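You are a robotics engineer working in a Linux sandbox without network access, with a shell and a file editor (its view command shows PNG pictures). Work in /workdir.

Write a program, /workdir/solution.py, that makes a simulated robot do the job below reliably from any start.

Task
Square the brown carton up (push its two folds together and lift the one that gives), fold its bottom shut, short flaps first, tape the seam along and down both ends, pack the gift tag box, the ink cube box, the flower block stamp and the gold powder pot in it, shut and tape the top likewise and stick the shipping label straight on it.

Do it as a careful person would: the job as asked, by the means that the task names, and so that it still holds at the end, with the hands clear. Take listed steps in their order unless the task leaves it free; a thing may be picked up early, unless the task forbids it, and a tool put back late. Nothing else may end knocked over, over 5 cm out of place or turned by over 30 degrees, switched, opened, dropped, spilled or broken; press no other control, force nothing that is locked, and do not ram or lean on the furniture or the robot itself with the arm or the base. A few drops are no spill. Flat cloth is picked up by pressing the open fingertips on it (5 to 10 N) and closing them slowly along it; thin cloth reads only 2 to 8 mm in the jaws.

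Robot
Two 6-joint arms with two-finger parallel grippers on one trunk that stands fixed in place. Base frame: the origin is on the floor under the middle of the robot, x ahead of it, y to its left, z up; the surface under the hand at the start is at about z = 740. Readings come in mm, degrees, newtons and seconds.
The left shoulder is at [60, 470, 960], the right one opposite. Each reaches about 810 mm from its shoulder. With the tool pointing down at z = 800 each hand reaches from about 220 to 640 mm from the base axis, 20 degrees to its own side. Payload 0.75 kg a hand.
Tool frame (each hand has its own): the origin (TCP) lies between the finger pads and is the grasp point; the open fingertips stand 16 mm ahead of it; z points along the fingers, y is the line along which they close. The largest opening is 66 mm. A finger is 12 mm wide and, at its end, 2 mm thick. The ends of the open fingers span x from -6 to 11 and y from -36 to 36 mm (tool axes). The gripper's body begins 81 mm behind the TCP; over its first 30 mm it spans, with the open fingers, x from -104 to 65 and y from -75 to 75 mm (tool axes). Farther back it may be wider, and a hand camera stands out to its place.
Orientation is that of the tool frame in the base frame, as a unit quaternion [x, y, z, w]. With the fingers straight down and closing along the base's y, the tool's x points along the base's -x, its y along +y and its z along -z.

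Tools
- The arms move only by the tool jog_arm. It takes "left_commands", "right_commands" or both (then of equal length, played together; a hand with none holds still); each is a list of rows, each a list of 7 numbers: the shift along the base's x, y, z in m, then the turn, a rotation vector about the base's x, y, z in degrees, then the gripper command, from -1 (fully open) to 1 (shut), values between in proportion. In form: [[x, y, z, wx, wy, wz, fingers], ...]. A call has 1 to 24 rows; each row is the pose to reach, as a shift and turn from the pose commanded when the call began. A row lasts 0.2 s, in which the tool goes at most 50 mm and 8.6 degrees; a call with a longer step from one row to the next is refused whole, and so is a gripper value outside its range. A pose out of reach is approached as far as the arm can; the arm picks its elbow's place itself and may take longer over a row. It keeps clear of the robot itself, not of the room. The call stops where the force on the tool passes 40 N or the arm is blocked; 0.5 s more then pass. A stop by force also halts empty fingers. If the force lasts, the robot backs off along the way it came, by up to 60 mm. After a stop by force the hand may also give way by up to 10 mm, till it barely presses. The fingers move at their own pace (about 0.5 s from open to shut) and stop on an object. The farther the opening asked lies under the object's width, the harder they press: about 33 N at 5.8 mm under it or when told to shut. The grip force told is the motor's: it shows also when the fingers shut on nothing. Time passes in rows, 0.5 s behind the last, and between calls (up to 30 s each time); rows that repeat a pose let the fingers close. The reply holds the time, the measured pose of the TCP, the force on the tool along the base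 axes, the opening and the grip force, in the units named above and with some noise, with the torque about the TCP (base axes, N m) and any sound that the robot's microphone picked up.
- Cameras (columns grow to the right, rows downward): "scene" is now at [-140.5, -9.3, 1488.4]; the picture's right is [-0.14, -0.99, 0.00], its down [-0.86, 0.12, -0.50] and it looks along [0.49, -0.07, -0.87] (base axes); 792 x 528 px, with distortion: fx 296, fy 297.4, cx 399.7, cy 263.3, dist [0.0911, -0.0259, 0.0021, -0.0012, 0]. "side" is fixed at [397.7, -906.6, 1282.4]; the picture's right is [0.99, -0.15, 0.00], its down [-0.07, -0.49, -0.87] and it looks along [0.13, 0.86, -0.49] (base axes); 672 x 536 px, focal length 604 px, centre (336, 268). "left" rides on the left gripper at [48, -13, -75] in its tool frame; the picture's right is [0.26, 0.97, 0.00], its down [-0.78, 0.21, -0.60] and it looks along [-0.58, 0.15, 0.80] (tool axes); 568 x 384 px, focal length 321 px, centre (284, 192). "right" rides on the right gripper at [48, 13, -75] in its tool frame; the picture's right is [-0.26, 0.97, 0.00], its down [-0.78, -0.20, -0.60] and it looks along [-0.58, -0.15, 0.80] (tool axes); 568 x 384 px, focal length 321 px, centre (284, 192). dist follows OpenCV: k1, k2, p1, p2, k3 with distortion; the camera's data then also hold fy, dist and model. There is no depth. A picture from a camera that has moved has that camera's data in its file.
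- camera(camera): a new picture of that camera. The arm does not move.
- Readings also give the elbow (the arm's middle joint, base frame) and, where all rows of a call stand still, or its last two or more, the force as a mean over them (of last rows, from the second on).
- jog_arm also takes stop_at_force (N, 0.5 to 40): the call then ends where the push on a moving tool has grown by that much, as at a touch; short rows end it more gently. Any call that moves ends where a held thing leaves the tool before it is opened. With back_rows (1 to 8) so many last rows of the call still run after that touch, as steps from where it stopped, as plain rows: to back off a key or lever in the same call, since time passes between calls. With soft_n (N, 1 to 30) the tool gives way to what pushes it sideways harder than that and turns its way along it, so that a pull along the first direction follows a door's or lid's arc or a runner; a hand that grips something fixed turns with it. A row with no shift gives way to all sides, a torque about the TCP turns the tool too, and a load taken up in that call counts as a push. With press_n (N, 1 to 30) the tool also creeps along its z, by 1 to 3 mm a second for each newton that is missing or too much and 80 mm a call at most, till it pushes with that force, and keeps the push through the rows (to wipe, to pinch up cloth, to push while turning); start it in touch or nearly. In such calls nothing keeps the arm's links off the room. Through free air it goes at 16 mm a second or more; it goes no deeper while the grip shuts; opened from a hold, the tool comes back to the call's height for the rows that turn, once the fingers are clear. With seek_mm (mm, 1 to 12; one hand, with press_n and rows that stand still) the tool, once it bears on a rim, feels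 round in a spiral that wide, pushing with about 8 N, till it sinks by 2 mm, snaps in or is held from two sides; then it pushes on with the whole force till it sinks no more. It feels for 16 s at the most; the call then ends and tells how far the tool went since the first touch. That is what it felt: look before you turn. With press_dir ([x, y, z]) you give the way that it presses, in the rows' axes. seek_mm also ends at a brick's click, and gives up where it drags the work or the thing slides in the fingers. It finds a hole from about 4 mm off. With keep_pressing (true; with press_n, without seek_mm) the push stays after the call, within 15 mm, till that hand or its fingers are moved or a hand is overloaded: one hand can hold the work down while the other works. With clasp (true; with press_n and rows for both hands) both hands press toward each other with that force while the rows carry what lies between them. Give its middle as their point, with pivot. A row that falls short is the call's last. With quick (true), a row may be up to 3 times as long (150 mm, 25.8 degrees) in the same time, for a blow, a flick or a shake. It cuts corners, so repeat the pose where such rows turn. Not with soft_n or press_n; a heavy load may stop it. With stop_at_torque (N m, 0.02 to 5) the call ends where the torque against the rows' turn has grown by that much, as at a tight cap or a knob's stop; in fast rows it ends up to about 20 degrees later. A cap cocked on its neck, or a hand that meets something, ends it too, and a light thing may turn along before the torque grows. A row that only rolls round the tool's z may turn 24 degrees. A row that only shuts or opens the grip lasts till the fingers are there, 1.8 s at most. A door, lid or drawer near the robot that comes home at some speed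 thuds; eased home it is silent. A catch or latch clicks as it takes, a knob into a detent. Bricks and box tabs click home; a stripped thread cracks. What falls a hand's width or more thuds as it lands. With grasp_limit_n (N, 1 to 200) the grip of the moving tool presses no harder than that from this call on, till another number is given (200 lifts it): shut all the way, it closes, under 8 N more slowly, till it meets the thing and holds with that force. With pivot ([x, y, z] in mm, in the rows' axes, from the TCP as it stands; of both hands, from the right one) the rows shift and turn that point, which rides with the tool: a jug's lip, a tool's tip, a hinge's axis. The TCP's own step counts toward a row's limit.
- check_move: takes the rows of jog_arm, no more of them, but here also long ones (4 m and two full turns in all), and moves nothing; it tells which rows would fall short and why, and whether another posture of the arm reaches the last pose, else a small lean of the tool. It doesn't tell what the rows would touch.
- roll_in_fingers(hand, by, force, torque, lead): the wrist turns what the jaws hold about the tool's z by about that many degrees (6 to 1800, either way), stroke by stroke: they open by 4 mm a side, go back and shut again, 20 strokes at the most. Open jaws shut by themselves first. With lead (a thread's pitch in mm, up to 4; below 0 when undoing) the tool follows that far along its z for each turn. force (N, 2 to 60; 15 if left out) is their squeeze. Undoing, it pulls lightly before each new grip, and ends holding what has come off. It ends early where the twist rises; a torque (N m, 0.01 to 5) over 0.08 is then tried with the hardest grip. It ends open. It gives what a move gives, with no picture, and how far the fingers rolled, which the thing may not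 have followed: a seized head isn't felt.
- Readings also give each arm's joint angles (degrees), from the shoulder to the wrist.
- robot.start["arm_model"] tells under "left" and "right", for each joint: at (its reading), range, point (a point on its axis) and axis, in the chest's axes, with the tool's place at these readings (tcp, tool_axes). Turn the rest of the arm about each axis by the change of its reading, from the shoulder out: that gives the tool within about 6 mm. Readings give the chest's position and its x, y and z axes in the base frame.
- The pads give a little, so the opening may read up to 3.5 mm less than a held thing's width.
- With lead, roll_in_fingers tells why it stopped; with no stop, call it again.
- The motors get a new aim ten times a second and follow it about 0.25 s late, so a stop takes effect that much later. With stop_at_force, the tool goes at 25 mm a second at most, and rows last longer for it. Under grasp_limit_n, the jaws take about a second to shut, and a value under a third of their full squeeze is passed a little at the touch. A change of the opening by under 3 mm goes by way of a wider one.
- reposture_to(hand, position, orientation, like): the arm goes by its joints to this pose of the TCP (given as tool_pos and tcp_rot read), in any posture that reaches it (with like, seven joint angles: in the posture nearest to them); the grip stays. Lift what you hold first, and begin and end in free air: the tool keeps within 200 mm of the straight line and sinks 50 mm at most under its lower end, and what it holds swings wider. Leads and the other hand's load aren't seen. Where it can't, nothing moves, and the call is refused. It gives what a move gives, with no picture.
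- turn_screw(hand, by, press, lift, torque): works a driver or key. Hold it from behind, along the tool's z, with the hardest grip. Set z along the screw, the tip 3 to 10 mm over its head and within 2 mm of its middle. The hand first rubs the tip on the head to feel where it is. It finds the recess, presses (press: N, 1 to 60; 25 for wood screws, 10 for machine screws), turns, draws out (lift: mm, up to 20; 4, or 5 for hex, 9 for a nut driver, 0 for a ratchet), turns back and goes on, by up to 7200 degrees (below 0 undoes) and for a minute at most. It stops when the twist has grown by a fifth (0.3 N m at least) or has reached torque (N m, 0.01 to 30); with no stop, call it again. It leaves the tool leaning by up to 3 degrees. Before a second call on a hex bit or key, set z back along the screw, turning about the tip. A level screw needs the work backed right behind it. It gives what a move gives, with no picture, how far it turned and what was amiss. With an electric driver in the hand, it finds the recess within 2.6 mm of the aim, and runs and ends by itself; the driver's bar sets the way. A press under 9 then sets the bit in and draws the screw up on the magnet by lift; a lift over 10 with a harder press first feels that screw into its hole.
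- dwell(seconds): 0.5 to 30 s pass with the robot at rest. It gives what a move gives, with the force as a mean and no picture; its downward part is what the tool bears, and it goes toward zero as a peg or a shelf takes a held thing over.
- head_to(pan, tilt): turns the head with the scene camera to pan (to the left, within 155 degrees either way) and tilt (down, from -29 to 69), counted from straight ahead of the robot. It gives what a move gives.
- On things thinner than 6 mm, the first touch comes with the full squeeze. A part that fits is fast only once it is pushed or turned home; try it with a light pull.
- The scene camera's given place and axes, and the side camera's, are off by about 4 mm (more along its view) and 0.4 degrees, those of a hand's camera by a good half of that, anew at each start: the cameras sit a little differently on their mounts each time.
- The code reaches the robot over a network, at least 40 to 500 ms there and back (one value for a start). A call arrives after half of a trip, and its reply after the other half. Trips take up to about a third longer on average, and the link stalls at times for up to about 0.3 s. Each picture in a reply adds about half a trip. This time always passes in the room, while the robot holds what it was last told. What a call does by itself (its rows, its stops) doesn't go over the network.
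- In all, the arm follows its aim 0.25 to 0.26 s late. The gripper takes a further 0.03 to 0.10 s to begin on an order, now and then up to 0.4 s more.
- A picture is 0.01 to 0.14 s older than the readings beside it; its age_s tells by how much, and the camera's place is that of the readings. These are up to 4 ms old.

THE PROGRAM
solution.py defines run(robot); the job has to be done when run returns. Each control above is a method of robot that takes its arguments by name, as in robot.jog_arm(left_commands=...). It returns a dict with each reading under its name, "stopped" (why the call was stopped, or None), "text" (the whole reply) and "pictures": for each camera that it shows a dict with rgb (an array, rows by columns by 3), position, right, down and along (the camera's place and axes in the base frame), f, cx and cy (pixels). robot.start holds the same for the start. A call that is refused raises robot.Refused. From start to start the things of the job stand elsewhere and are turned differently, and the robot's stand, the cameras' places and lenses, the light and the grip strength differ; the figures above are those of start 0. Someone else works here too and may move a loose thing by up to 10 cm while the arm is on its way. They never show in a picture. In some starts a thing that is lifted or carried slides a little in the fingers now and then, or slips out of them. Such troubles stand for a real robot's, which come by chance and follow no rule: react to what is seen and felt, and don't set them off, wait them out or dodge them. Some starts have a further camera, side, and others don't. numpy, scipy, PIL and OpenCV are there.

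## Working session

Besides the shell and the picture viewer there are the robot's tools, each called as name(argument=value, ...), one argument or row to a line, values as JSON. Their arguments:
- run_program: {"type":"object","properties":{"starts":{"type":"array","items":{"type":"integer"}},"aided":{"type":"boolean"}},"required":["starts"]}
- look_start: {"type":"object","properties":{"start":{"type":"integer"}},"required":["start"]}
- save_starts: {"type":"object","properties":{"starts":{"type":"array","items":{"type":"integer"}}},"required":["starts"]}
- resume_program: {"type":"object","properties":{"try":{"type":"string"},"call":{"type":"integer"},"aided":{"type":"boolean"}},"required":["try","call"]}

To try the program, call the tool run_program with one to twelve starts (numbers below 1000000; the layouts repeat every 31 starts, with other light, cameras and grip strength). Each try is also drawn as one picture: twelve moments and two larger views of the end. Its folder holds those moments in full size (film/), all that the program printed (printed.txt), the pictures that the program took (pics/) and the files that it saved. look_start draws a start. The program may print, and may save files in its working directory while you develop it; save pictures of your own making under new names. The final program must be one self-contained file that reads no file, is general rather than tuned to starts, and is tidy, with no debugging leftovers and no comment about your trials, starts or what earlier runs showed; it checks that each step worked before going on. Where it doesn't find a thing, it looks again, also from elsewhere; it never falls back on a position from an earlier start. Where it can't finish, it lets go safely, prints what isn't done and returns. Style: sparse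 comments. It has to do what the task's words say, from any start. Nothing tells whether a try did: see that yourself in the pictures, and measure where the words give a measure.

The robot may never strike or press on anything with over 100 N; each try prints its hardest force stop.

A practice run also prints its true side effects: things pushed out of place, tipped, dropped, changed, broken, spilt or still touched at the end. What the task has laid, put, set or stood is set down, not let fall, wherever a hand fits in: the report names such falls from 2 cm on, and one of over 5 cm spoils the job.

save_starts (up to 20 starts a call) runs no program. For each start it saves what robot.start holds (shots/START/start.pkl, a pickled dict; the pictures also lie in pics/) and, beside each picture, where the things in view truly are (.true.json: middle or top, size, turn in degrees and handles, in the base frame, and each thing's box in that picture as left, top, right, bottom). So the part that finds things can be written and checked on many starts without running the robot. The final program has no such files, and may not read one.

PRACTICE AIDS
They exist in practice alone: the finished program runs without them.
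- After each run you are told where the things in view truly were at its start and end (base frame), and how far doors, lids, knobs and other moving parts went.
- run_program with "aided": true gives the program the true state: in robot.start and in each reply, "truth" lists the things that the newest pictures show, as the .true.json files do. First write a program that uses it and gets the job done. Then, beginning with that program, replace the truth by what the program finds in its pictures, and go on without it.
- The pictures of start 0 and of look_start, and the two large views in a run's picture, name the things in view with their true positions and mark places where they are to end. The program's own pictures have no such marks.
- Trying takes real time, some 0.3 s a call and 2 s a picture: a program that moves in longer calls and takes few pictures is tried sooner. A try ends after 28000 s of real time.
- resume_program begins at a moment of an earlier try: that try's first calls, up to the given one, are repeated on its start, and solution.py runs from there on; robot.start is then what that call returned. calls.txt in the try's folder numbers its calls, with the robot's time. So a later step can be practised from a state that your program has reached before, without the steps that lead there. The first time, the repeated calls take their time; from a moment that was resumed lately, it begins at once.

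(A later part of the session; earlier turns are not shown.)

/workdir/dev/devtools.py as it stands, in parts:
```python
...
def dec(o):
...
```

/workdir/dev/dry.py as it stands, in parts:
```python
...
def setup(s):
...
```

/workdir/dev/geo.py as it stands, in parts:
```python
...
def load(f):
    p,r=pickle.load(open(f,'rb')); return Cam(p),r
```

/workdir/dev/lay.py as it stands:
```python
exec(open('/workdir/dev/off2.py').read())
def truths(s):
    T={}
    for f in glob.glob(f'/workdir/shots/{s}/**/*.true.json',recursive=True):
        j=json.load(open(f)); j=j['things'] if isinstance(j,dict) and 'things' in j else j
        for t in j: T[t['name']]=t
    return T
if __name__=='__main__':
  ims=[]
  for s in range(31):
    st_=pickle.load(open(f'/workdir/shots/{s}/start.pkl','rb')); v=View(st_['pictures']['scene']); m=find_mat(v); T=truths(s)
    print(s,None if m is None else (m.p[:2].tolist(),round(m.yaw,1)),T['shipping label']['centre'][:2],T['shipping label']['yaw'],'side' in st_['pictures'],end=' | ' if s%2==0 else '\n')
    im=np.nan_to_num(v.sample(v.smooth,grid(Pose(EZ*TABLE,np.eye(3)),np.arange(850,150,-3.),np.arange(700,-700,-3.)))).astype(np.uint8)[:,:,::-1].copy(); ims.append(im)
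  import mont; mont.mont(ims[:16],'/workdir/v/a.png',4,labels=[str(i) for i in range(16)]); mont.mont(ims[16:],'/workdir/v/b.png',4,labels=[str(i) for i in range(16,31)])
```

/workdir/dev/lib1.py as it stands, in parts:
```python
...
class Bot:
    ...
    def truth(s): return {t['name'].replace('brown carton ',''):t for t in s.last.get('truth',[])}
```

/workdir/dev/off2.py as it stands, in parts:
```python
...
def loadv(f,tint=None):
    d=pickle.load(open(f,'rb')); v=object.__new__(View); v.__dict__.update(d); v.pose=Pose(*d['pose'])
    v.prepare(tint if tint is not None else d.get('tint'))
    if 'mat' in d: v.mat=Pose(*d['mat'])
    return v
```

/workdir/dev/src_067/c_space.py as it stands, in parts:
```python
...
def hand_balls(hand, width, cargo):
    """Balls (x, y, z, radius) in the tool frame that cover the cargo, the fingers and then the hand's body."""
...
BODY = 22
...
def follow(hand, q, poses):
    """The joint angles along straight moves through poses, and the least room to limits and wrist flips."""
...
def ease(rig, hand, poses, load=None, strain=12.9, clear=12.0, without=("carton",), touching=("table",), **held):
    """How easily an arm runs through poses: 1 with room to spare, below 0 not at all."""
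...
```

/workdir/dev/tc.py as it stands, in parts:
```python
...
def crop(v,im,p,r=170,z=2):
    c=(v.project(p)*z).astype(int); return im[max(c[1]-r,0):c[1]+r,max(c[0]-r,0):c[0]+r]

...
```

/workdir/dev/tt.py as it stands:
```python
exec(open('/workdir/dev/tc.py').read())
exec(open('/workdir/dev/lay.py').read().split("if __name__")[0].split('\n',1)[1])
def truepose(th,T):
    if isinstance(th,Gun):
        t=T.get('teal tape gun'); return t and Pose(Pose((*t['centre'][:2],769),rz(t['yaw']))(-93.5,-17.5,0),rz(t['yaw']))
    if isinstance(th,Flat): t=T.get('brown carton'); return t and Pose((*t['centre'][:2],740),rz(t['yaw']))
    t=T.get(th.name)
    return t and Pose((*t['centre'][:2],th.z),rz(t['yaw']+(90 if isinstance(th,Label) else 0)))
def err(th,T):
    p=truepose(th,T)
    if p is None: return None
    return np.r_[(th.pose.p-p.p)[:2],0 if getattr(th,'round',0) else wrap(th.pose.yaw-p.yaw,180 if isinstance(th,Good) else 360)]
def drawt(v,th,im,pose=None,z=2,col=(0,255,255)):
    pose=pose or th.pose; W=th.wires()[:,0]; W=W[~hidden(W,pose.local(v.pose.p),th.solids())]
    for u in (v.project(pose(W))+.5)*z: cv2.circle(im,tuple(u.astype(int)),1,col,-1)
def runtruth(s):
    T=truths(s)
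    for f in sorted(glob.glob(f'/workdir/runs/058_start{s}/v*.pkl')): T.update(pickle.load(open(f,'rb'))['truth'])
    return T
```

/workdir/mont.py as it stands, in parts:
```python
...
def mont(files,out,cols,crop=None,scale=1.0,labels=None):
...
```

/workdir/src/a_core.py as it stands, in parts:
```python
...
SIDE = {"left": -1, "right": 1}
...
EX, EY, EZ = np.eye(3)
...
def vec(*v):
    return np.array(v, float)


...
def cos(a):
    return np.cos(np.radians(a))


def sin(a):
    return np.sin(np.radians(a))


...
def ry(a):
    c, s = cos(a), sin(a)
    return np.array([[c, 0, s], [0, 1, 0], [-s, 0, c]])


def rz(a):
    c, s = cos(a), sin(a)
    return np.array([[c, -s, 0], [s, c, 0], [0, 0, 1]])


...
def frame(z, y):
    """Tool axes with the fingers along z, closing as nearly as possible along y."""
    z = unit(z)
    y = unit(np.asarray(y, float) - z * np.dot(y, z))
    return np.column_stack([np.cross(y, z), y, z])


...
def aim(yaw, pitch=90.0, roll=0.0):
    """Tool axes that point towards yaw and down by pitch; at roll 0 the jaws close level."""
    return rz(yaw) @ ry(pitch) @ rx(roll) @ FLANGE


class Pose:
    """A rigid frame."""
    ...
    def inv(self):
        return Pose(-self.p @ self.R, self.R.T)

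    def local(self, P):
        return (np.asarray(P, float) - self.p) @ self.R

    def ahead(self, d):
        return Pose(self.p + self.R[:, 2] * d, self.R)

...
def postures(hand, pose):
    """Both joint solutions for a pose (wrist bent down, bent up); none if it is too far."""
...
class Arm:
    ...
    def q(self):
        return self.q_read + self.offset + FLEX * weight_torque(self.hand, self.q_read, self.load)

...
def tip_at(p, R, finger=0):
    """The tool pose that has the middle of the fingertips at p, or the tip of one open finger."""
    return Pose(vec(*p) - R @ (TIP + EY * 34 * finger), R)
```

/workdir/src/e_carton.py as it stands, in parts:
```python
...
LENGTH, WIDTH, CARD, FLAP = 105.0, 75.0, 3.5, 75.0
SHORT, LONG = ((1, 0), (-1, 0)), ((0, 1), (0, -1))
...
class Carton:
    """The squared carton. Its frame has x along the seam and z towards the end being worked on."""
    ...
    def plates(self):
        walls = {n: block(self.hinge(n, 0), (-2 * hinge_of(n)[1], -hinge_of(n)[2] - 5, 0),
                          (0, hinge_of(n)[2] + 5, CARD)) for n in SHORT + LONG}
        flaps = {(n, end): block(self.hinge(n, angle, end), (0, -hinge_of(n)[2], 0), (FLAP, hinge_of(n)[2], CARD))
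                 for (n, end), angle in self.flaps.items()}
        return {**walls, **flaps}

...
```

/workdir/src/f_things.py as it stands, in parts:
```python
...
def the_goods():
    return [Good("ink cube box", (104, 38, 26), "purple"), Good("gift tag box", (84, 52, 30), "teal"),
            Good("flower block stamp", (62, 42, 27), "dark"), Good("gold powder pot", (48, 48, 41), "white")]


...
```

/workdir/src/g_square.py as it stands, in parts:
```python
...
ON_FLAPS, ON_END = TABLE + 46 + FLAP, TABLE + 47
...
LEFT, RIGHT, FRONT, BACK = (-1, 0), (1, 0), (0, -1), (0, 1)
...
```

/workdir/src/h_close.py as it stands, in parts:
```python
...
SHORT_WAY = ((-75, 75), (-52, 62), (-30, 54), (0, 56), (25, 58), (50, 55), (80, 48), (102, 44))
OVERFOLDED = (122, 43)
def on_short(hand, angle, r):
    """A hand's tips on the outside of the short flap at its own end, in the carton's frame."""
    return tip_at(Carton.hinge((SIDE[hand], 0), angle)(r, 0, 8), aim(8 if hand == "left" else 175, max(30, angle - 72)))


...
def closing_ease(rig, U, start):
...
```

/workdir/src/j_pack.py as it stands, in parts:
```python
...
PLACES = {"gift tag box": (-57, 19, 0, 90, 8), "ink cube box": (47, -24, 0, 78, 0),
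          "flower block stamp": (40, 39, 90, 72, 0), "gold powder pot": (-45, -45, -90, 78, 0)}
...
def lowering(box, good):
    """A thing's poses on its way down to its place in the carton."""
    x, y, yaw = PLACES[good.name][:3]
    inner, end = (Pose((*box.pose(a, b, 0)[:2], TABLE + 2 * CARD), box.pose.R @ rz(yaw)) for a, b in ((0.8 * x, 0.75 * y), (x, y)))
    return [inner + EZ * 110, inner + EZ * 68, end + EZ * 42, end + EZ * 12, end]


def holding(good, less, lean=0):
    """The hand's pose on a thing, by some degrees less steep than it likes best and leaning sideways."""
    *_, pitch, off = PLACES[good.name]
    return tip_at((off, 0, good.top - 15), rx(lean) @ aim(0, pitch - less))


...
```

```bash
cd /workdir; python3 - <<'EOF'
import glob,cv2,numpy as np,pickle,os
exec(open('/workdir/dev/tt.py').read())
ims=[];labs=[]
for s in (0,39,87,61,45,114):
    f=sorted(glob.glob(f'runs/069_start{s}/v*_scene.pkl'))[-1]; v=loadv(f); c=v.truth['shipping label']['centre']
    im=cv2.resize(v.rgb[:,:,::-1],None,fx=3,fy=3,interpolation=cv2.INTER_CUBIC); ims.append(crop(v,im,vec(*c)+(25,10,-20),170,3)); labs.append(str(s))
    g=sorted(glob.glob(f'runs/069_start{s}/v*_left.jpg'))[-1]
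mont.mont(ims,'/workdir/v/a.png',3,labels=labs)
EOF
```

```text
(no output)
```

View /workdir/v/a.png

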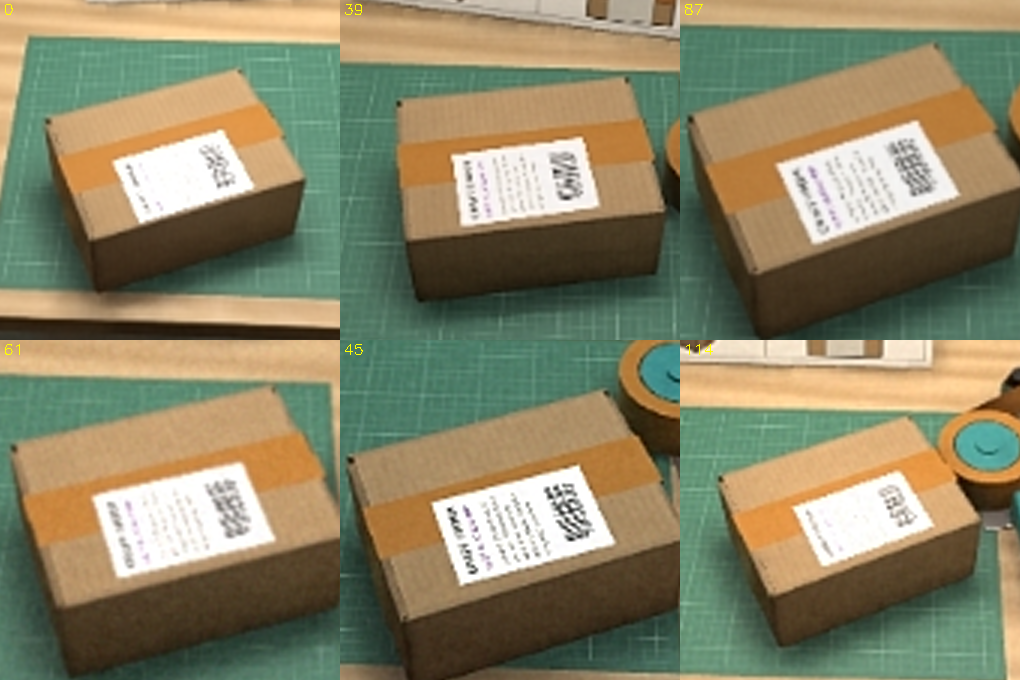

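View /workdir/runs/069_start0/film.png

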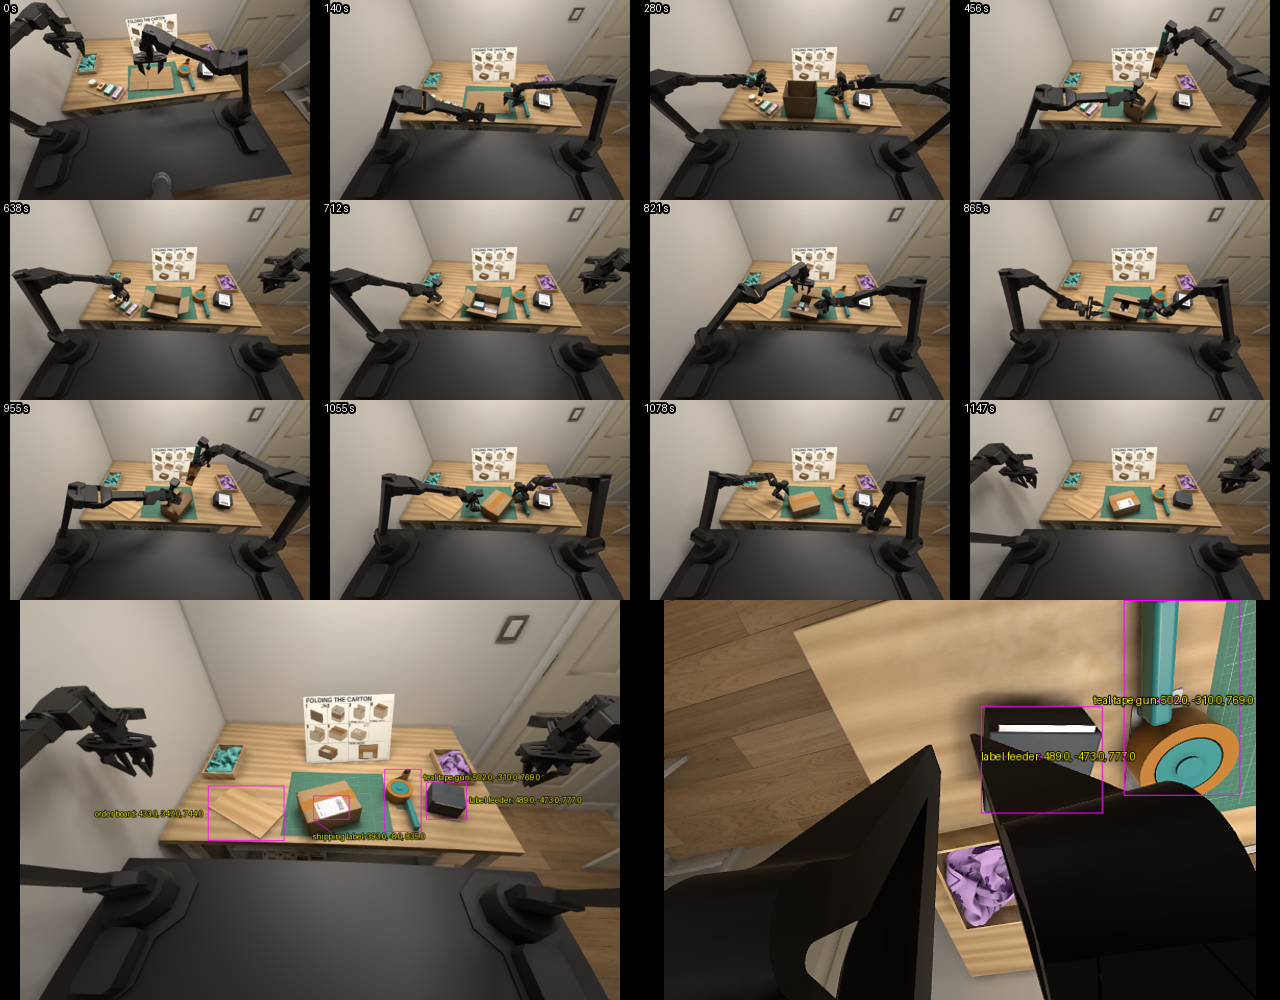

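```bash
cd /workdir; for s in 80 38 54 114 119; do echo "== $s"; awk '/DONE 5/{f=1} /DONE 8|GAVE/{if(f&&c++>=0&&/DONE 8/){print;exit}} f' runs/069_start$s/log.txt | grep -v -E 'pack_goods:|stops so far|genexpr|heard' | sed -E 's/ n[0-9]+ / /; s/ s0 / /; s/ th[0-9?]+//; s/ real.*//; s/\[ *-?0\. +-?0\. +-?[01]\.\]//; s/ +/ /g' | cut -c1-150 | head -24; done
```

```text
== 80
[263 609s] DONE 5 put the gun back
[269 634s] carry:2081 q0.56 d2 box [478. -47.] y-41 [90, 90, 90, 90] err [ 0.2 -4.8 -0.3] true [90, 90, '?', '?']
[278 656s] turn_over:2111 q0.59 d4 box [362. -27.] y-101 [-3, 3, 0, 0] err [ 1.3 -4.9 -0.2] true [0, 0, 0, 0]
[278 656s] DONE 6 turn the carton over
[283 670s] spread_flaps:2133 q0.54 d1 box [362. -26.] y-101 [-3, 3, 0, 0] err [ 1.1 -4.3 -0.3] true [0, 0, 0, 0]
[290 692s] spread_flaps:2133 q0.56 d2 box [363. -28.] y-100 [-54, -54, 0, 0] err [ 3.5 -4.3 -0.2] true [-53, -54, 0, 0]
[295 705s] spread_flaps:2138 q0.65 d5 box [363. -33.] y-104 [-57, -60, -54, -45] err [ 4.1 -2.9 -0.2] true [-53, -54, -52, -48]
[295 705s] DONE 7 spread the flaps
[302 718s] close_in:1474 gift tag box True [513.2 314.9] 17 d1 true ([509.0, 318.0, 763.0], 17.0)
[312 739s] stow:2216 q0.63 d1 box [362. -33.] y-103 [-57, -60, -54, -45] err [ 3.1 -3.2 -0.3] true [-53, '?', -52, -48]
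[324 760s] close_in:1474 ink cube box True [536.1 250.4] 14 d1 true ([530.0, 253.0, 761.0], 16.0)
[334 781s] stow:2216 q0.61 d5 box [367. -34.] y-104 [-57, -60, -54, -45] err [ 4.3 -2.8 -0.3] true ['?', -53, -52, -48]
[346 804s] close_in:1474 flower block stamp True [492.3 387.9] 18 d1 true ([487.0, 389.0, 761.0], 17.0)
[354 821s] stow:2216 q0.57 d2 box [366. -35.] y-104 [-57, -60, -54, -45] err [ 4.4 -4. -0.3] true ['?', -53, -52, -47]
[360 830s] box [366. -35.] y-104 [-57, -60, -54, -45] err [ 4.6 -1.4 -4. ] [-2. 1. -1.] true ['?', -82, -52, -47]
[366 839s] recover:2379 q0.54 d2 box [367. -37.] y-104 [-63, -57, -57, -39] err [ 5.7 -5. -0.5] true ['?', -54, -52, -47]
[369 843s] stow:2216 q0.57 d1 box [366. -36.] y-105 [-63, -57, -57, -39] err [ 4.8 -4. -0.5] true ['?', -54, -52, -47]
[378 862s] text: left hand out of reach, approached as far as the arm can: row 19 (row 19: the arm can't take that pose from this posture; short by 7.
[384 868s] close_in:1474 gold powder pot True [471. 455.3] -4 d2 true ([466.0, 457.0, 768.0], 17.0)
[387 871s] close_in:1474 gold powder pot True [471. 455.3] 8 d0 true ([466.0, 457.0, 768.0], 17.0)
[390 873s] close_in:1474 gold powder pot True [470.5 455.3] 2 d0 true ([466.0, 457.0, 768.0], 17.0)
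[400 894s] stow:2216 q0.55 d13 box [362. -48.] y-107 [-63, -57, -57, -39] err [ 5.2 -4.7 -0.3] true [-53, '?', -52, -47]
[406 905s] DONE 8 pack the goods
== 38
[228 556s] DONE 5 put the gun back
[234 587s] carry:2081 q0.62 d1 box [472. -48.] y-37 [90, 90, 90, 90] err [ 0.5 -0.8 -0.3] true [90, 90, '?', '?']
[243 610s] turn_over:2111 q0.68 d5 box [401. -3.] y-100 [-3, 3, 0, -3] err [ 1.2 -0.5 -0.2] true [0, 0, 0, 0]
[243 610s] DONE 6 turn the carton over
[248 624s] spread_flaps:2133 q0.61 d0 box [400. -3.] y-100 [-3, 3, 0, -3] err [ 0.8 -0.5 -0.2] true [0, 0, 0, 0]
[255 646s] spread_flaps:2133 q0.62 d4 box [404. -6.] y-100 [-54, -54, 0, -3] err [ 4.7 -0.5 -0.2] true [-53, -54, 0, 0]
[260 660s] spread_flaps:2138 q0.70 d6 box [408. -11.] y-102 [-54, -57, -54, -42] err [ 4.9 -1. -0.2] true [-53, -54, -53, -45]
[260 660s] DONE 7 spread the flaps
[266 671s] close_in:1474 gift tag box True [593.8 341. ] 84 d2 true ([589.0, 339.0, 763.0], -96.0)
[276 691s] stow:2216 q0.66 d1 box [407. -10.] y-101 [-54, -57, -54, -42] err [ 4.1 -0.8 -0.3] true [-53, '?', -53, -45]
[287 711s] close_in:1474 ink cube box True [522.8 348. ] 84 d1 true ([520.0, 346.0, 761.0], -96.0)
[297 732s] stow:2216 q0.62 d2 box [408. -10.] y-102 [-54, -57, -54, -42] err [ 3.4 0.1 -0.3] true ['?', -54, -53, -45]
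[305 746s] choose to grip the flower block stamp 0.5
[310 758s] close_in:1474 flower block stamp True [668.2 334.1] 83 d1 true ([663.0, 332.0, 761.0], -96.0)
[320 779s] stow:2216 q0.66 d0 box [408. -10.] y-103 [-54, -57, -54, -42] err [ 4.4 -0.5 -0.3] true ['?', -54, -53, -45]
[332 803s] close_in:1474 gold powder pot True [737.8 324. ] 0 d2 true ([735.0, 324.0, 768.0], -96.0)
[347 831s] close_in:1474 gold powder pot True [389. 248.] -6 d2 true ([386.0, 247.0, 760.0], -152.0)
[352 836s] close_in:1474 gold powder pot True [389. 248.] 0 d0 true ([386.0, 247.0, 760.0], -152.0)
[362 857s] stow:2216 q0.62 d3 box [411. -11.] y-102 [-54, -57, -54, -42] err [ 3.9 -0.2 -0.2] true [-53, -54, -53, -45]
[369 870s] DONE 8 pack the goods
== 54
[232 576s] DONE 5 put the gun back
[232 576s] choose to move the carton 0.6
[238 602s] carry:2081 q0.60 d1 box [475. 50.] y-38 [90, 90, 90, 90] err [ 0.4 0. -0.3] true [90, 90, '?', '?']
[247 625s] turn_over:2111 q0.68 d5 box [401. 37.] y-100 [0, -3, 0, -3] err [ 2.1 0.5 -0.2] true [0, 0, 0, 0]
[247 625s] DONE 6 turn the carton over
[253 642s] spread_flaps:2133 q0.64 d1 box [401. 38.] y-100 [0, -3, 0, -3] err [ 2.8 1.5 -0.3] true [0, 0, 0, 0]
[259 657s] spread_flaps:2133 q0.65 d3 box [404. 38.] y-100 [-54, -54, 0, -3] err [ 4.9 0.8 -0.2] true [-53, -53, 0, 0]
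[264 672s] spread_flaps:2138 q0.68 d3 box [405. 36.] y-101 [-54, -54, -54, -45] err [ 5.5 0.8 -0.2] true [-52, -53, -51, -48]
[264 672s] DONE 7 spread the flaps
[269 683s] close_in:1474 gift tag box True [413.3 442.4] 79 d2 true ([411.0, 442.0, 763.0], -101.0)
[278 703s] stow:2216 q0.65 d0 box [405. 36.] y-101 [-54, -54, -54, -45] err [ 5.6 0.3 -0.3] true [-52, '?', -51, -48]
[289 725s] close_in:1474 ink cube box True [344.2 454.3] 78 d1 true ([342.0, 454.0, 761.0], -101.0)
[299 746s] stow:2216 q0.56 d6 box [411. 35.] y-101 [-54, -54, -54, -45] err [ 5.8 1.1 -0.3] true ['?', -53, -50, -47]
[311 770s] close_in:1474 flower block stamp True [487.1 431.2] 77 d2 true ([484.0, 428.0, 761.0], -101.0)
[319 789s] stow:2216 q0.62 d2 box [410. 35.] y-101 [-54, -54, -54, -45] err [ 5.7 1.4 -0.3] true ['?', -53, -51, -47]
[333 813s] close_in:1474 gold powder pot True [556.2 416.3] 8 d4 true ([555.0, 415.0, 768.0], -101.0)
[344 836s] stow:2216 q0.58 d1 box [410. 34.] y-101 [-54, -54, -54, -45] err [ 5.2 0.2 -0.3] true [-52, '?', -51, -47]
[349 847s] DONE 8 pack the goods
== 114
[234 507s] DONE 5 put the gun back
[234 507s] choose to move the carton 0.5
[240 532s] carry:2081 q0.56 d0 box [452. 77.] y-38 [90, 90, 90, 90] err [-0.1 -3.6 -0.3] true [89, 89, '?', '?']
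[251 554s] turn_over:2111 q0.72 d4 box [403. 58.] y-101 [0, 0, -3, 0] err [ 6. -1.5 -0.2] true [0, 0, 0, 0]
[251 554s] DONE 6 turn the carton over
[257 569s] spread_flaps:2133 q0.67 d1 box [403. 58.] y-101 [0, 0, -3, 0] err [ 5.8 -2.5 -0.3] true [0, 0, 0, 0]
[263 581s] spread_flaps:2133 q0.68 d1 box [403. 58.] y-101 [-54, -54, -3, 0] err [ 5.5 -2.1 -0.2] true [-51, -53, 0, 0]
[268 594s] spread_flaps:2138 q0.70 d4 box [402. 55.] y-102 [-54, -54, -51, -42] err [ 3.8 -2.4 -0.2] true [-51, -52, -50, -46]
[268 594s] DONE 7 spread the flaps
[274 603s] close_in:1474 gift tag box True [511.8 440.9] 97 d1 true ([506.0, 442.0, 763.0], 98.0)
[284 620s] stow:2216 q0.69 d0 box [402. 55.] y-102 [-54, -54, -51, -42] err [ 3.8 -2.5 -0.3] true [-51, '?', -50, -46]
[298 642s] close_in:1474 ink cube box True [581.3 449.4] 96 d1 true ([575.0, 451.0, 761.0], 98.0)
[306 658s] stow:2216 q0.59 d2 box [404. 55.] y-102 [-54, -54, -51, -42] err [ 4.8 -1.6 -0.3] true ['?', -52, -50, -46]
[317 674s] close_in:1474 flower block stamp True [437.7 430.4] -83 d1 true ([432.0, 431.0, 761.0], 98.0)
[327 692s] stow:2216 q0.63 d2 box [402. 54.] y-103 [-54, -54, -51, -42] err [ 4.3 -2.2 -0.3] true ['?', -52, -50, -46]
[339 709s] close_in:1474 gold powder pot True [364.9 419.4] -4 d1 true ([361.0, 421.0, 768.0], 98.0)
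[348 726s] stow:2216 q0.62 d0 box [402. 54.] y-103 [-54, -54, -51, -42] err [ 3.6 -2.7 -0.2] true [-51, -52, -50, -46]
[355 737s] DONE 8 pack the goods
== 119
[261 603s] DONE 5 put the gun back
[268 637s] carry:2081 q0.61 d2 box [456. -52.] y-39 [90, 90, 90, 90] err [-2.6 -1.9 -0.3] true [90, 90, '?', '?']
[277 658s] turn_over:2111 q0.68 d3 box [364. -22.] y-100 [0, 0, 0, 0] err [-0.5 0.5 -0.2] true [0, 0, 0, 0]
[277 658s] DONE 6 turn the carton over
[282 672s] spread_flaps:2133 q0.64 d3 box [366. -24.] y-99 [0, 0, 0, 0] err [ 1.3 -1.4 -0.3] true [0, 0, 0, 0]
[289 693s] spread_flaps:2133 q0.66 d1 box [367. -25.] y-100 [-54, -54, 0, 0] err [ 2.5 -1.2 -0.3] true [-53, -54, 0, 0]
[294 707s] spread_flaps:2138 q0.69 d4 box [370. -27.] y-101 [-54, -60, -54, -45] err [ 1.7 -0.1 -0.2] true [-53, -53, -52, -46]
[294 707s] DONE 7 spread the flaps
[298 714s] close_in:1474 gift tag box True [361.2 436.9] 20 d1 true ([361.0, 436.0, 763.0], -160.0)
[307 734s] stow:2216 q0.66 d0 box [370. -27.] y-101 [-54, -60, -54, -45] err [ 1.8 -0.6 -0.3] true [-53, '?', -52, -46]
[320 757s] close_in:1474 ink cube box True [336.9 502.5] 18 d1 true ([337.0, 502.0, 761.0], -160.0)
[329 777s] stow:2216 q0.58 d7 box [377. -28.] y-101 [-54, -60, -54, -45] err [ 1.5 0.2 -0.3] true ['?', -53, -52, -46]
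[335 785s] box [377. -28.] y-101 [-54, -60, -54, -45] err [ 0.1 1.5 -0.2] true [-53, -53, -89, -46]
[341 794s] recover:2379 q0.59 d8 box [370. -32.] y-105 [-57, -57, -54, -42] err [ 1.5 -1.2 -0.5] true ['?', -53, -52, -46]
[344 798s] stow:2216 q0.62 d0 box [370. -32.] y-105 [-57, -57, -54, -42] err [ 1.5 -1.2 -0.5] true ['?', -53, -52, -46]
[350 806s] box [370. -32.] y-105 [-57, -57, -54, -42] err [ 0.9 -0.4 -0.3] true [-53, -53, -89, -46]
[356 815s] recover:2379 q0.60 d11 box [365. -22.] y-105 [-51, -54, -54, -45] err [ 1.5 -1.3 -0.4] true ['?', -53, -52, -46]
[359 819s] stow:2216 q0.66 d0 box [365. -22.] y-105 [-51, -54, -54, -45] err [ 1.5 -1.3 -0.4] true ['?', -53, -52, -46]
[360 822s] text: stopped in row 12 (left hand): the force on the tool passed its limit at 40 N (the readings are from after the stop); the commanded p
[362 822s] box [365. -22.] y-105 [-51, -54, -54, -45] err [ 0.5 -3.7 -0.3] true [-52, -53, -67, -46]
[368 832s] recover:2379 q0.59 d4 box [363. -18.] y-105 [-51, -54, -54, -45] err [ 0.8 -1. -0.4] true ['?', -53, -52, -46]
[371 835s] stow:2216 q0.62 d0 box [363. -18.] y-106 [-51, -54, -54, -45] err [ 0.9 -0.8 -0.3] true ['?', -53, -52, -46]
[377 843s] box [363. -18.] y-106 [-51, -54, -54, -45] err [-0.9 2.3 -0.4] true ['?', -53, -87, -46]
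[377 843s] GAVE UP pack the goods
```

```bash
cd /workdir; cat > dev/fp.py <<'EOF'
# fp.py run:call ... -> crops of scene and side pictures round the carton
import os,sys
exec(open('/workdir/dev/tt.py').read())
ims=[];labs=[]
for a in sys.argv[1:]:
    r,c=a.split(':'); D=glob.glob(f'/workdir/runs/{r}')[0]; c=int(c)
    f=[f for f in sorted(glob.glob(D+'/v*_scene.pkl')) if int(f[-13:-10])>=c][0]; v=loadv(f); T=v.truth
    P=np.mean([t.get('centre',t.get('top')) for n,t in T.items() if 'flap' in n or 'wall' in n or n=='brown carton'] or [(430,0,800)],0)
    im=cv2.resize(v.rgb[:,:,::-1],None,fx=2.5,fy=2.5,interpolation=cv2.INTER_CUBIC); ims.append(crop(v,im,P,170,2.5)); labs.append(r[-4:]+' '+f[-13:-10])
    g=[f for f in sorted(glob.glob(D+'/v*_side.jpg')) if c<=int(f[-12:-9])<c+6]
    if g:
        im=cv2.imread(g[0]); s=Pose((397.7,-906.6,1282.4),np.array([[.99,-.15,0],[-.07,-.49,-.87],[.13,.86,-.49]]).T).local(P); u=(s[:2]/s[2]*604+(336,268)).astype(int)
        im=cv2.copyMakeBorder(im,140,140,140,140,0)[u[1]:u[1]+280,u[0]:u[0]+280]; ims.append(cv2.resize(im,(340,340),interpolation=cv2.INTER_CUBIC)); labs.append(g[0][-12:-9])
mont.mont(ims,'/workdir/v/a.png',4,labels=labs)
EOF
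python3 dev/fp.py 069_start80:359 069_start119:334 069_start12:406 069_start61:383 069_start38:403 069_start54:380
```

```text
(no output)
```

View /workdir/v/a.png

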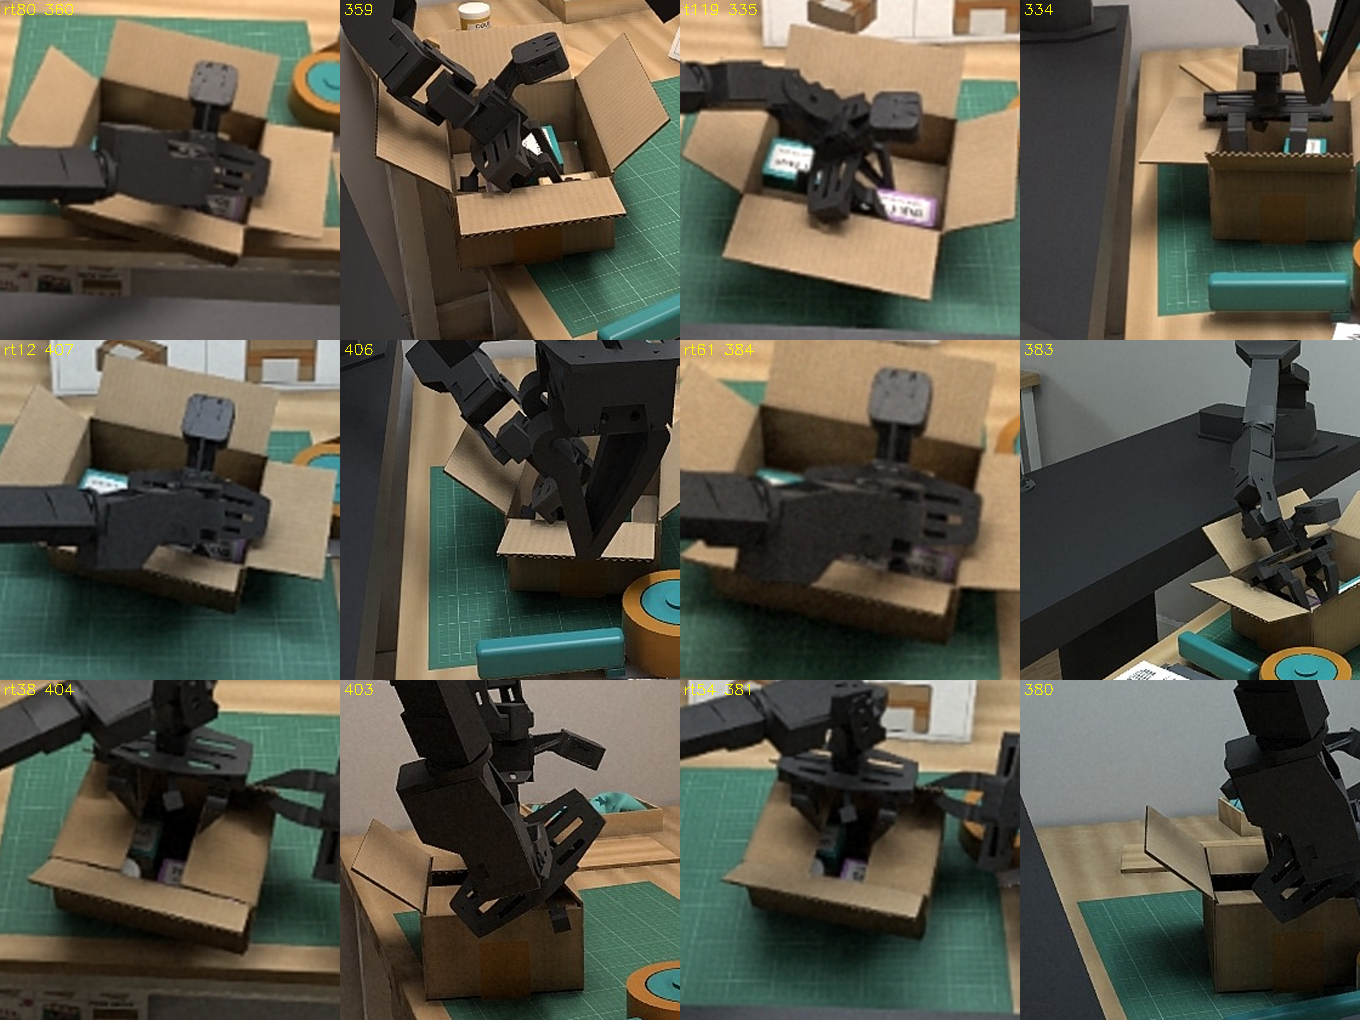

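```bash
cd /workdir; for s in 38 54 0 114 80; do echo "== $s"; awk '/DONE 8/{f=1} /DONE 9|GAVE/{if(f){exit}} f' runs/069_start$s/log.txt | grep -v -E 'stops so far|genexpr|heard|FAILED' | sed -E 's/ n[0-9]+ / /; s/ s0 / /; s/ th[0-9?]+//; s/ real.*//; s/\[ *-?0\. +-?0\. +-?[01]\.\]//; s/ +/ /g' | cut -c1-150 | head -10; done; cat > dev/d4.py <<'EOF'
import sys
src=open('/workdir/dev/dry.py').read().split('for s in starts:')[0]; exec(src)
box=Carton(Pose((0,0,ON_END),np.eye(3)))
walls=[(box.pose@p,h) for k,(p,h) in box.plates().items() if k in SHORT+LONG]
for g in the_goods():
    out=[]
    for less in (-8,0,8,16,24):
        B=hand_balls('left',g.size[1]+7,None); worst=[99,99]
        for pose in lowering(box,g):
            C=(pose@holding(g,less))(B[:,:3]); gap=np.full(len(B),99.)
            for p,h in walls:
                o=np.abs(p.local(C))-h; gap=np.minimum(gap,np.linalg.norm(np.maximum(o,0),axis=1)+np.minimum(o.max(1),0)-B[:,3])
            worst=[min(worst[0],gap[:-BODY].min()),min(worst[1],gap[-BODY:].min())]
        out.append((PLACES[g.name][3]-less,round(worst[0]),round(worst[1])))
    print(g.name,out)
EOF
python3 dev/d4.py
```

```text
== 38
[369 870s] DONE 8 pack the goods
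[373 882s] fold_short_flaps:1775 q0.68 d0 box [411. -11.] y-103 [-51, -57, -54, -42] err [ 4.3 0.1 -0.2] true [-53, -54, -53, '?']
[382 916s] fold_short_flaps:1784 q0.59 d0 box [411. -11.] y-103 [66, 93, -54, -39] err [ 3.8 0.4 -0.3] true [65, 103, -53, -45]
[388 924s] fold_short_flaps:1789 q0.55 d1 box [411. -10.] y-103 [85, 93, -54, -39] err [ 3.6 1.4 -0.1] true [80, 104, -53, -45]
[397 943s] pinch_flap:1753 q0.67 d3 box [410. -12.] y-104 [84, 87, -54, -39] err [ 2.9 -1.1 -0.3] true [89, 88, -53, -45]
[402 953s] fold_long_flaps:1804 q0.62 d2 box [408. -11.] y-104 [84, 78, -54, 24] err [ 2.5 0.8 -0.3] true [87, 86, -53, 41]
[404 953s] box [408. -11.] y-104 [84, 78, -54, 24] err [ 2.6 0.8 -0.2] true [87, 86, -53, 41]
[412 976s] recover:2379 q0.67 d12 box [397. -16.] y-117 [66, 72, -54, 6]
[415 983s] box [397. -16.] y-117 [66, 72, -54, 6] err [ 3.2 -0. -0.4] true [65, 71, -53, 5]
[423 999s] recover:2379 q0.65 d0 box [397. -16.] y-117 [66, 72, -54, 6]
== 54
[349 847s] DONE 8 pack the goods
[354 859s] fold_short_flaps:1775 q0.66 d1 box [409. 35.] y-101 [-54, -57, -51, -45] err [ 4.5 1.4 -0.3] true [-52, -53, '?', '?']
[362 889s] fold_short_flaps:1784 q0.59 d1 box [409. 34.] y-101 [66, 93, -51, -39] err [ 4.4 0.4 -0.3] true [66, 101, -51, -47]
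[366 895s] fold_short_flaps:1789 q0.54 d2 box [409. 36.] y-101 [85, 93, -51, -39] err [ 4.2 2.2 -0.1] true [79, 102, -51, -47]
[374 909s] pinch_flap:1753 q0.51 d4 box [408. 32.] y-101 [90, 93, -51, -42] err [ 3.4 -1.4 -0.4] true [97, 97, -51, -47]
[379 919s] fold_long_flaps:1804 q0.54 d1 box [407. 33.] y-102 [93, 90, -51, 21] err [ 3.2 -0.3 -0.3] true [98, 98, -51, 39]
[381 919s] box [407. 33.] y-102 [93, 90, -51, 21] err [ 3.2 -0.3 -0.3] true [99, 99, -51, 39]
[387 939s] text: right hand out of reach, approached as far as the arm can: row 9 (row 9: the arm can't take that pose from this posture; short by 7.0
[390 942s] recover:2379 q0.61 d19 box [388. 32.] y-113 [66, 69, -51, 6]
[393 950s] box [388. 32.] y-113 [66, 69, -51, 6] err [ 3.6 0.7 -0.4] true [66, 72, -50, 5]
== 0
[345 777s] DONE 8 pack the goods
[350 789s] fold_short_flaps:1775 q0.69 d1 box [408. -8.] y-103 [-51, -54, -54, -45] err [ 6.7 -1.4 -0.2] true [-52, -52, -51, '?']
[359 820s] fold_short_flaps:1784 q0.57 d2 box [406. -10.] y-103 [63, 93, -51, -42] err [ 5.8 -1.5 -0.2] true [65, 102, -51, -46]
[365 828s] fold_short_flaps:1789 q0.53 d2 box [406. -8.] y-103 [85, 93, -51, -42] err [ 5.5 0.4 -0.1] true [80, 103, -51, -46]
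[372 839s] pinch_flap:1753 q0.60 d3 box [405. -11.] y-104 [87, 90, -51, -39] err [ 4.9 -2.3 -0.4] true [98, 98, -51, -46]
[377 848s] fold_long_flaps:1804 q0.56 d2 box [403. -12.] y-104 [87, 93, -51, 39] err [ 5. -2.5 -0.4] true [99, 99, -51, 38]
[384 864s] pinch_flap:1753 q0.65 d2 box [403. -9.] y-104 [87, 87, -51, 70] err [ 6. -0.1 -0.3] true [88, 88, -51, 68]
[395 892s] fold_long_flaps:1820 q0.66 d2 box [402. -11.] y-105 [93, 93, 36, 70] err [ 4.2 -1.1 -0.2] true [88, 88, 28, 70]
[402 902s] press_shut:1831 q0.52 d3 box [400. -12.] y-105 [90, 90, 90, 90] err [ 1.3 -3. -0.2] true [90, 90, 90, 89]
== 114
[355 737s] DONE 8 pack the goods
[358 741s] box [402. 54.] y-103 [-54, -54, -51, -42] err [ 3.5 -2.9 -0.3] true [-51, '?', -50, -46]
[366 756s] recover:2379 q0.59 d1 box [403. 55.] y-102 [-51, -54, -51, -42]
[369 763s] box [403. 55.] y-102 [-51, -54, -51, -42] err [ 4. -2.4 -0.3] true [-51, '?', -50, -46]
[377 777s] recover:2379 q0.59 d1 box [402. 54.] y-103 [-51, -54, -51, -42]
[380 784s] box [402. 54.] y-103 [-51, -54, -51, -42] err [ 3. -2.9 -0.3] true [-51, '?', -50, -46]
[388 799s] recover:2379 q0.59 d1 box [403. 55.] y-102 [-51, -57, -51, -45]
[393 812s] fold_short_flaps:1775 q0.64 d0 box [403. 55.] y-102 [-54, -57, -51, -45] err [ 4.5 -2.1 -0.3] true [-51, -52, '?', '?']
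[401 839s] fold_short_flaps:1784 q0.61 d2 box [402. 53.] y-103 [72, 93, -51, -42] err [ 3.4 -3.1 -0.3] true [71, 101, -50, -46]
[407 846s] fold_short_flaps:1789 q0.56 d0 box [402. 53.] y-103 [85, 93, -51, -42] err [ 3.1 -3.1 -0.2] true [79, 102, -50, -46]
== 80
[406 905s] DONE 8 pack the goods
[412 919s] fold_short_flaps:1775 q0.62 d2 box [361. -47.] y-107 [-57, -57, -54, -45] err [ 3.7 -3.6 -0.3] true [-53, -53, '?', -47]
[419 943s] box [361. -47.] y-107 [60, 93, -54, -45] err [ 4.6 -2.6 -0.3] true [67, 103, -52, '?']
[428 965s] recover:2379 q0.50 d2 box [360. -49.] y-106 [69, 69, -54, -42]
[433 979s] fold_short_flaps:1775 q0.59 d1 box [359. -49.] y-106 [66, 66, -54, -42] err [ 3.1 -3.9 -0.2] true [67, 67, -52, -47]
[440 1000s] box [359. -49.] y-106 [60, 93, -54, -42] err [ 3.6 -3.5 -0.3] true [67, 109, -52, '?']
[449 1022s] recover:2379 q0.49 d19 box [356. -69.] y-107 [66, 75, -54, -39]
[454 1036s] fold_short_flaps:1775 q0.56 d0 box [356. -69.] y-107 [66, 75, -54, -39] err [ 2.1 -4.2 -0.2] true [67, 75, -52, -47]
[461 1058s] box [356. -69.] y-107 [60, 93, -54, -39] err [ 2.4 -2.6 -0.5] true [67, 109, -52, '?']
[470 1080s] recover:2379 q0.51 d30 box [351. -98.] y-107 [66, 78, -54, -42]
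ink cube box [(86, 6, 22), (78, 6, 19), (70, 6, 13), (62, 6, 6), (54, 6, -2)]
gift tag box [(98, 4, 23), (90, 4, 26), (82, 4, 18), (74, 4, 14), (66, -1, 13)]
flower block stamp [(80, 18, 24), (72, 18, 19), (64, 18, 7), (56, 18, -2), (48, 18, -10)]
gold powder pot [(86, 10, 40), (78, 11, 37), (70, 10, 29), (62, 10, 13), (54, 10, 1)]
```

```bash
cd /workdir; cat > dev/d5.py <<'EOF'
import sys
src=open('/workdir/dev/dry.py').read().split('for s in starts:')[0]; exec(src)
rig=setup(28); rig.things={k:rig.things[k] for k in ('table','room','tape gun')}; rig.things['tape gun'].pose=Pose((400,-700,769),np.eye(3))
def show(f,z,yaws=(-90,-100,-110)):
    for x in range(480,339,-20):
        row=f'{x} '
        for yaw in yaws:
            for y in range(120,-61,-30):
                r=list(f(Pose((x,y,z),rz(yaw)))); i=int(np.argmin(r)); row+=' ++' if r[i]>=1 else f' {"abcdefghijk"[i]}{max(0,int(r[i]*10)) if r[i]>0 else "-"}'
            row+='  |'
        print(row)
if __name__=='__main__':
    show(lambda U: closing_ease(rig,U,-50),ON_END); print(); show(lambda U: closing_ease(rig,U,0),ON_FLAPS,(-80,-90,-100))
    U=Pose((402,54,ON_END),rz(-103))
    for p in SHORT_WAY+(OVERFOLDED,): print(p,[q.round() for q in postures('right',U@on_short('right',*p))])
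    J=json.load(open('/workdir/runs/069_start38/ck_t402.json')); r=dec(J['state'])['rig']; a=r['right']; s=a.target
    print(a.goal, follow('right',a.goal,[a.base.inv()@p for p in (s,s.ahead(-50),s.ahead(-50)+EZ*30)]))
EOF
python3 dev/d5.py
```

```text
480  c- c- c- b- b- b- b-  | c- c- c- b- b- b- b-  | d- d- d- b- b- b- b-  |
460  c- c- c- c- b- b- b-  | c- c2 c5 b- b- b- b-  | d- d- d- b- b- b- b-  |
440  c- c- c- c- b- b- b-  | c3 c6 c8 d9 b- b- b-  | d- d- d- d- b- b- b-  |
420  c- c- c- c3 c5 b- b-  | d4 d6 d7 d7 b5 b- b-  | d- d- d- d- b- b- b-  |
400  c- c1 c4 c7 c9 b- b-  | d1 d4 d4 d5 d7 b- b-  | d- d- d- d- d- b- b-  |
380  c1 e4 e4 e4 e4 e4 b-  | d- d1 d1 d3 d6 b5 b-  | d- d- d- d- d- b- b-  |
360  e- e- e- e- e- e- b-  | d- d- d- d1 d5 d8 b-  | d- d- d- d- d- d1 b-  |
340  e- e- e- e- e- e- b-  | d- d- d- d- e2 e2 b-  | d- d- d- d- d- d4 b-  |

480  c- c- b- b- b- b- b-  | c8 b2 b- b- b- b- b-  | ++ b- b- b- b- b- b-  |
460  c- c- b- b- b- b- b-  | ++ ++ b- b- b- b- b-  | d9 ++ b- b- b- b- b-  |
440  c- c8 ++ b- b- b- b-  | ++ ++ ++ b- b- b- b-  | d8 d9 b8 b- b- b- b-  |
420  c9 ++ ++ b8 b- b- b-  | ++ ++ ++ b4 b- b- b-  | d6 d8 d9 b- b- b- b-  |
400  ++ ++ ++ ++ b- b- b-  | ++ ++ ++ ++ b- b- b-  | d4 d7 d7 d9 b- b- b-  |
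380  ++ ++ ++ f8 f6 b- b-  | ++ ++ ++ ++ b6 b- b-  | d2 d4 d5 d7 b1 b- b-  |
360  ++ ++ f8 f6 f4 b- b-  | ++ ++ ++ ++ ++ b- b-  | d- d1 d2 d5 d8 b- b-  |
340  ++ f9 f6 f4 f2 f- b-  | ++ ++ ++ ++ ++ b2 b-  | d- d- d- d3 d6 b- b-  |
(-75, 75) [array([  35.,   21.,  132.,  127.,   41., -155.]), array([ 35.,  21., 132., -53., -41.,  25.])]
(-52, 62) [array([  38.,   19.,  129.,  125.,   36., -149.]), array([ 38.,  19., 129., -55., -36.,  31.])]
(-30, 54) [array([  40.,   19.,  125.,  123.,   33., -145.]), array([ 40.,  19., 125., -57., -33.,  35.])]
(0, 56) [array([  42.,   19.,  120.,  120.,   30., -139.]), array([ 42.,  19., 120., -60., -30.,  41.])]
(25, 58) [array([  45.,   22.,  115.,  119.,   27., -137.]), array([ 45.,  22., 115., -61., -27.,  43.])]
(50, 55) [array([  46.,   26.,  111.,  122.,   26., -139.]), array([ 46.,  26., 111., -58., -26.,  41.])]
(80, 48) [array([  47.,   31.,  109.,  128.,   28., -144.]), array([ 47.,  31., 109., -52., -28.,  36.])]
(102, 44) [array([  47.,   33.,  109.,  131.,   29., -149.]), array([ 47.,  33., 109., -49., -29.,  31.])]
(122, 43) [array([ 49.,  33.,  99.,  54.,  18., -71.]), array([  49.,   33.,   99., -126.,  -18.,  109.])]
[ 33.8  30.4 122.7 -36.4 -52.2 -27.4] ([array([ 33.8,  30.4, 122.7, -36.4, -52.2, -27.4]), array([ 32.4,  28.3, 126. , -37.5, -53.5, -27.7]), array([ 30.9,  26.3, 129.1, -38.7, -54.8, -28. ]), array([ 29.2,  24.3, 132.1, -40.1, -56. , -28.1]), array([ 29.2,  21.3, 132.3, -41.4, -53.9, -25.9]), array([ 29.2,  18.4, 132.3, -42.9, -51.8, -23.5])], np.float64(31.74262752861371))
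```

```bash
cd /workdir; cat > dev/d6.py <<'EOF'
exec(open('/workdir/dev/d5.py').read().split('if __name__')[0])
import itertools
def on_short2(hand, angle, r, skew, extra=0):
    return tip_at(Carton.hinge((SIDE[hand], 0), angle)(r, 0, 8), aim((8 if hand == "left" else 175)+skew, max(30+extra, angle - 72)))
def edge2(n, angle, slant):
    hinge, inward = Carton.hinge(n, angle), -n[1] * EX
    z = inward * cos(slant) - hinge.R[:, 0] * sin(slant)
    return Pose(hinge(52, 0, CARD / 2) - inward * 90, frame(z, np.cross(hinge.R[:, 0], inward)))
def cover(name,f,styles,z,yaws):
    G=[Pose((x,y,z),rz(a)) for x in range(360,481,30) for y in range(-60,121,45) for a in yaws]
    M=np.array([[f(U,s) for U in G] for s in styles]); ok=M>0.6
    print(name,[(s,int(100*o.mean())) for s,o in zip(styles,ok)],'any',int(100*ok.any(0).mean()))
for z,start,yaws in ((ON_END,-50,(-80,-90,-100,-110)),(ON_FLAPS,0,(-80,-90,-100))):
  for h,n in (('right',BACK),('left',FRONT)):
    W=[p for p in SHORT_WAY+(OVERFOLDED,) if p[0]>start-31]
    cover(h+' short',lambda U,s: ease(rig,h,[(U@on_short2(h,*W[0],s)).ahead(-20)]+[U@on_short2(h,*p,s) for p in W]),(0,12,24,-12,-24),z,yaws)
    cover(h+' edge',lambda U,s: ease(rig,h,[(U@edge2(n,start,s)).ahead(-45)]+[U@edge2(n,a,s) for a in np.linspace(start,70,8)]),(20,35,48,5,-8),z,yaws)
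  cover('over',lambda U,s: ease(rig,'left',[U@tip_at((x,0,zz),ry(-s[1]*(zz>100))@aim(90,s[0])) for x,zz in ((-28,132),(-22,75),(0,37))]),((90,0),(90,12),(80,0),(80,12),(70,12),(60,12)),z,yaws)
EOF
python3 dev/d6.py
```

```text
right short [(0, 70), (12, 90), (24, 92), (-12, 45), (-24, 17)] any 100
right edge [(20, 56), (35, 38), (48, 0), (5, 64), (-8, 66)] any 66
left short [(0, 94), (12, 73), (24, 51), (-12, 98), (-24, 91)] any 100
left edge [(20, 62), (35, 40), (48, 1), (5, 78), (-8, 69)] any 86
over [((90, 0), 63), ((90, 12), 64), ((80, 0), 75), ((80, 12), 76), ((70, 12), 87), ((60, 12), 92)] any 92
right short [(0, 94), (12, 98), (24, 93), (-12, 62), (-24, 26)] any 100
right edge [(20, 94), (35, 82), (48, 22), (5, 94), (-8, 89)] any 94
left short [(0, 96), (12, 65), (24, 30), (-12, 100), (-24, 98)] any 100
left edge [(20, 100), (35, 96), (48, 82), (5, 100), (-8, 100)] any 100
over [((90, 0), 46), ((90, 12), 56), ((80, 0), 64), ((80, 12), 66), ((70, 12), 78), ((60, 12), 89)] any 89
```

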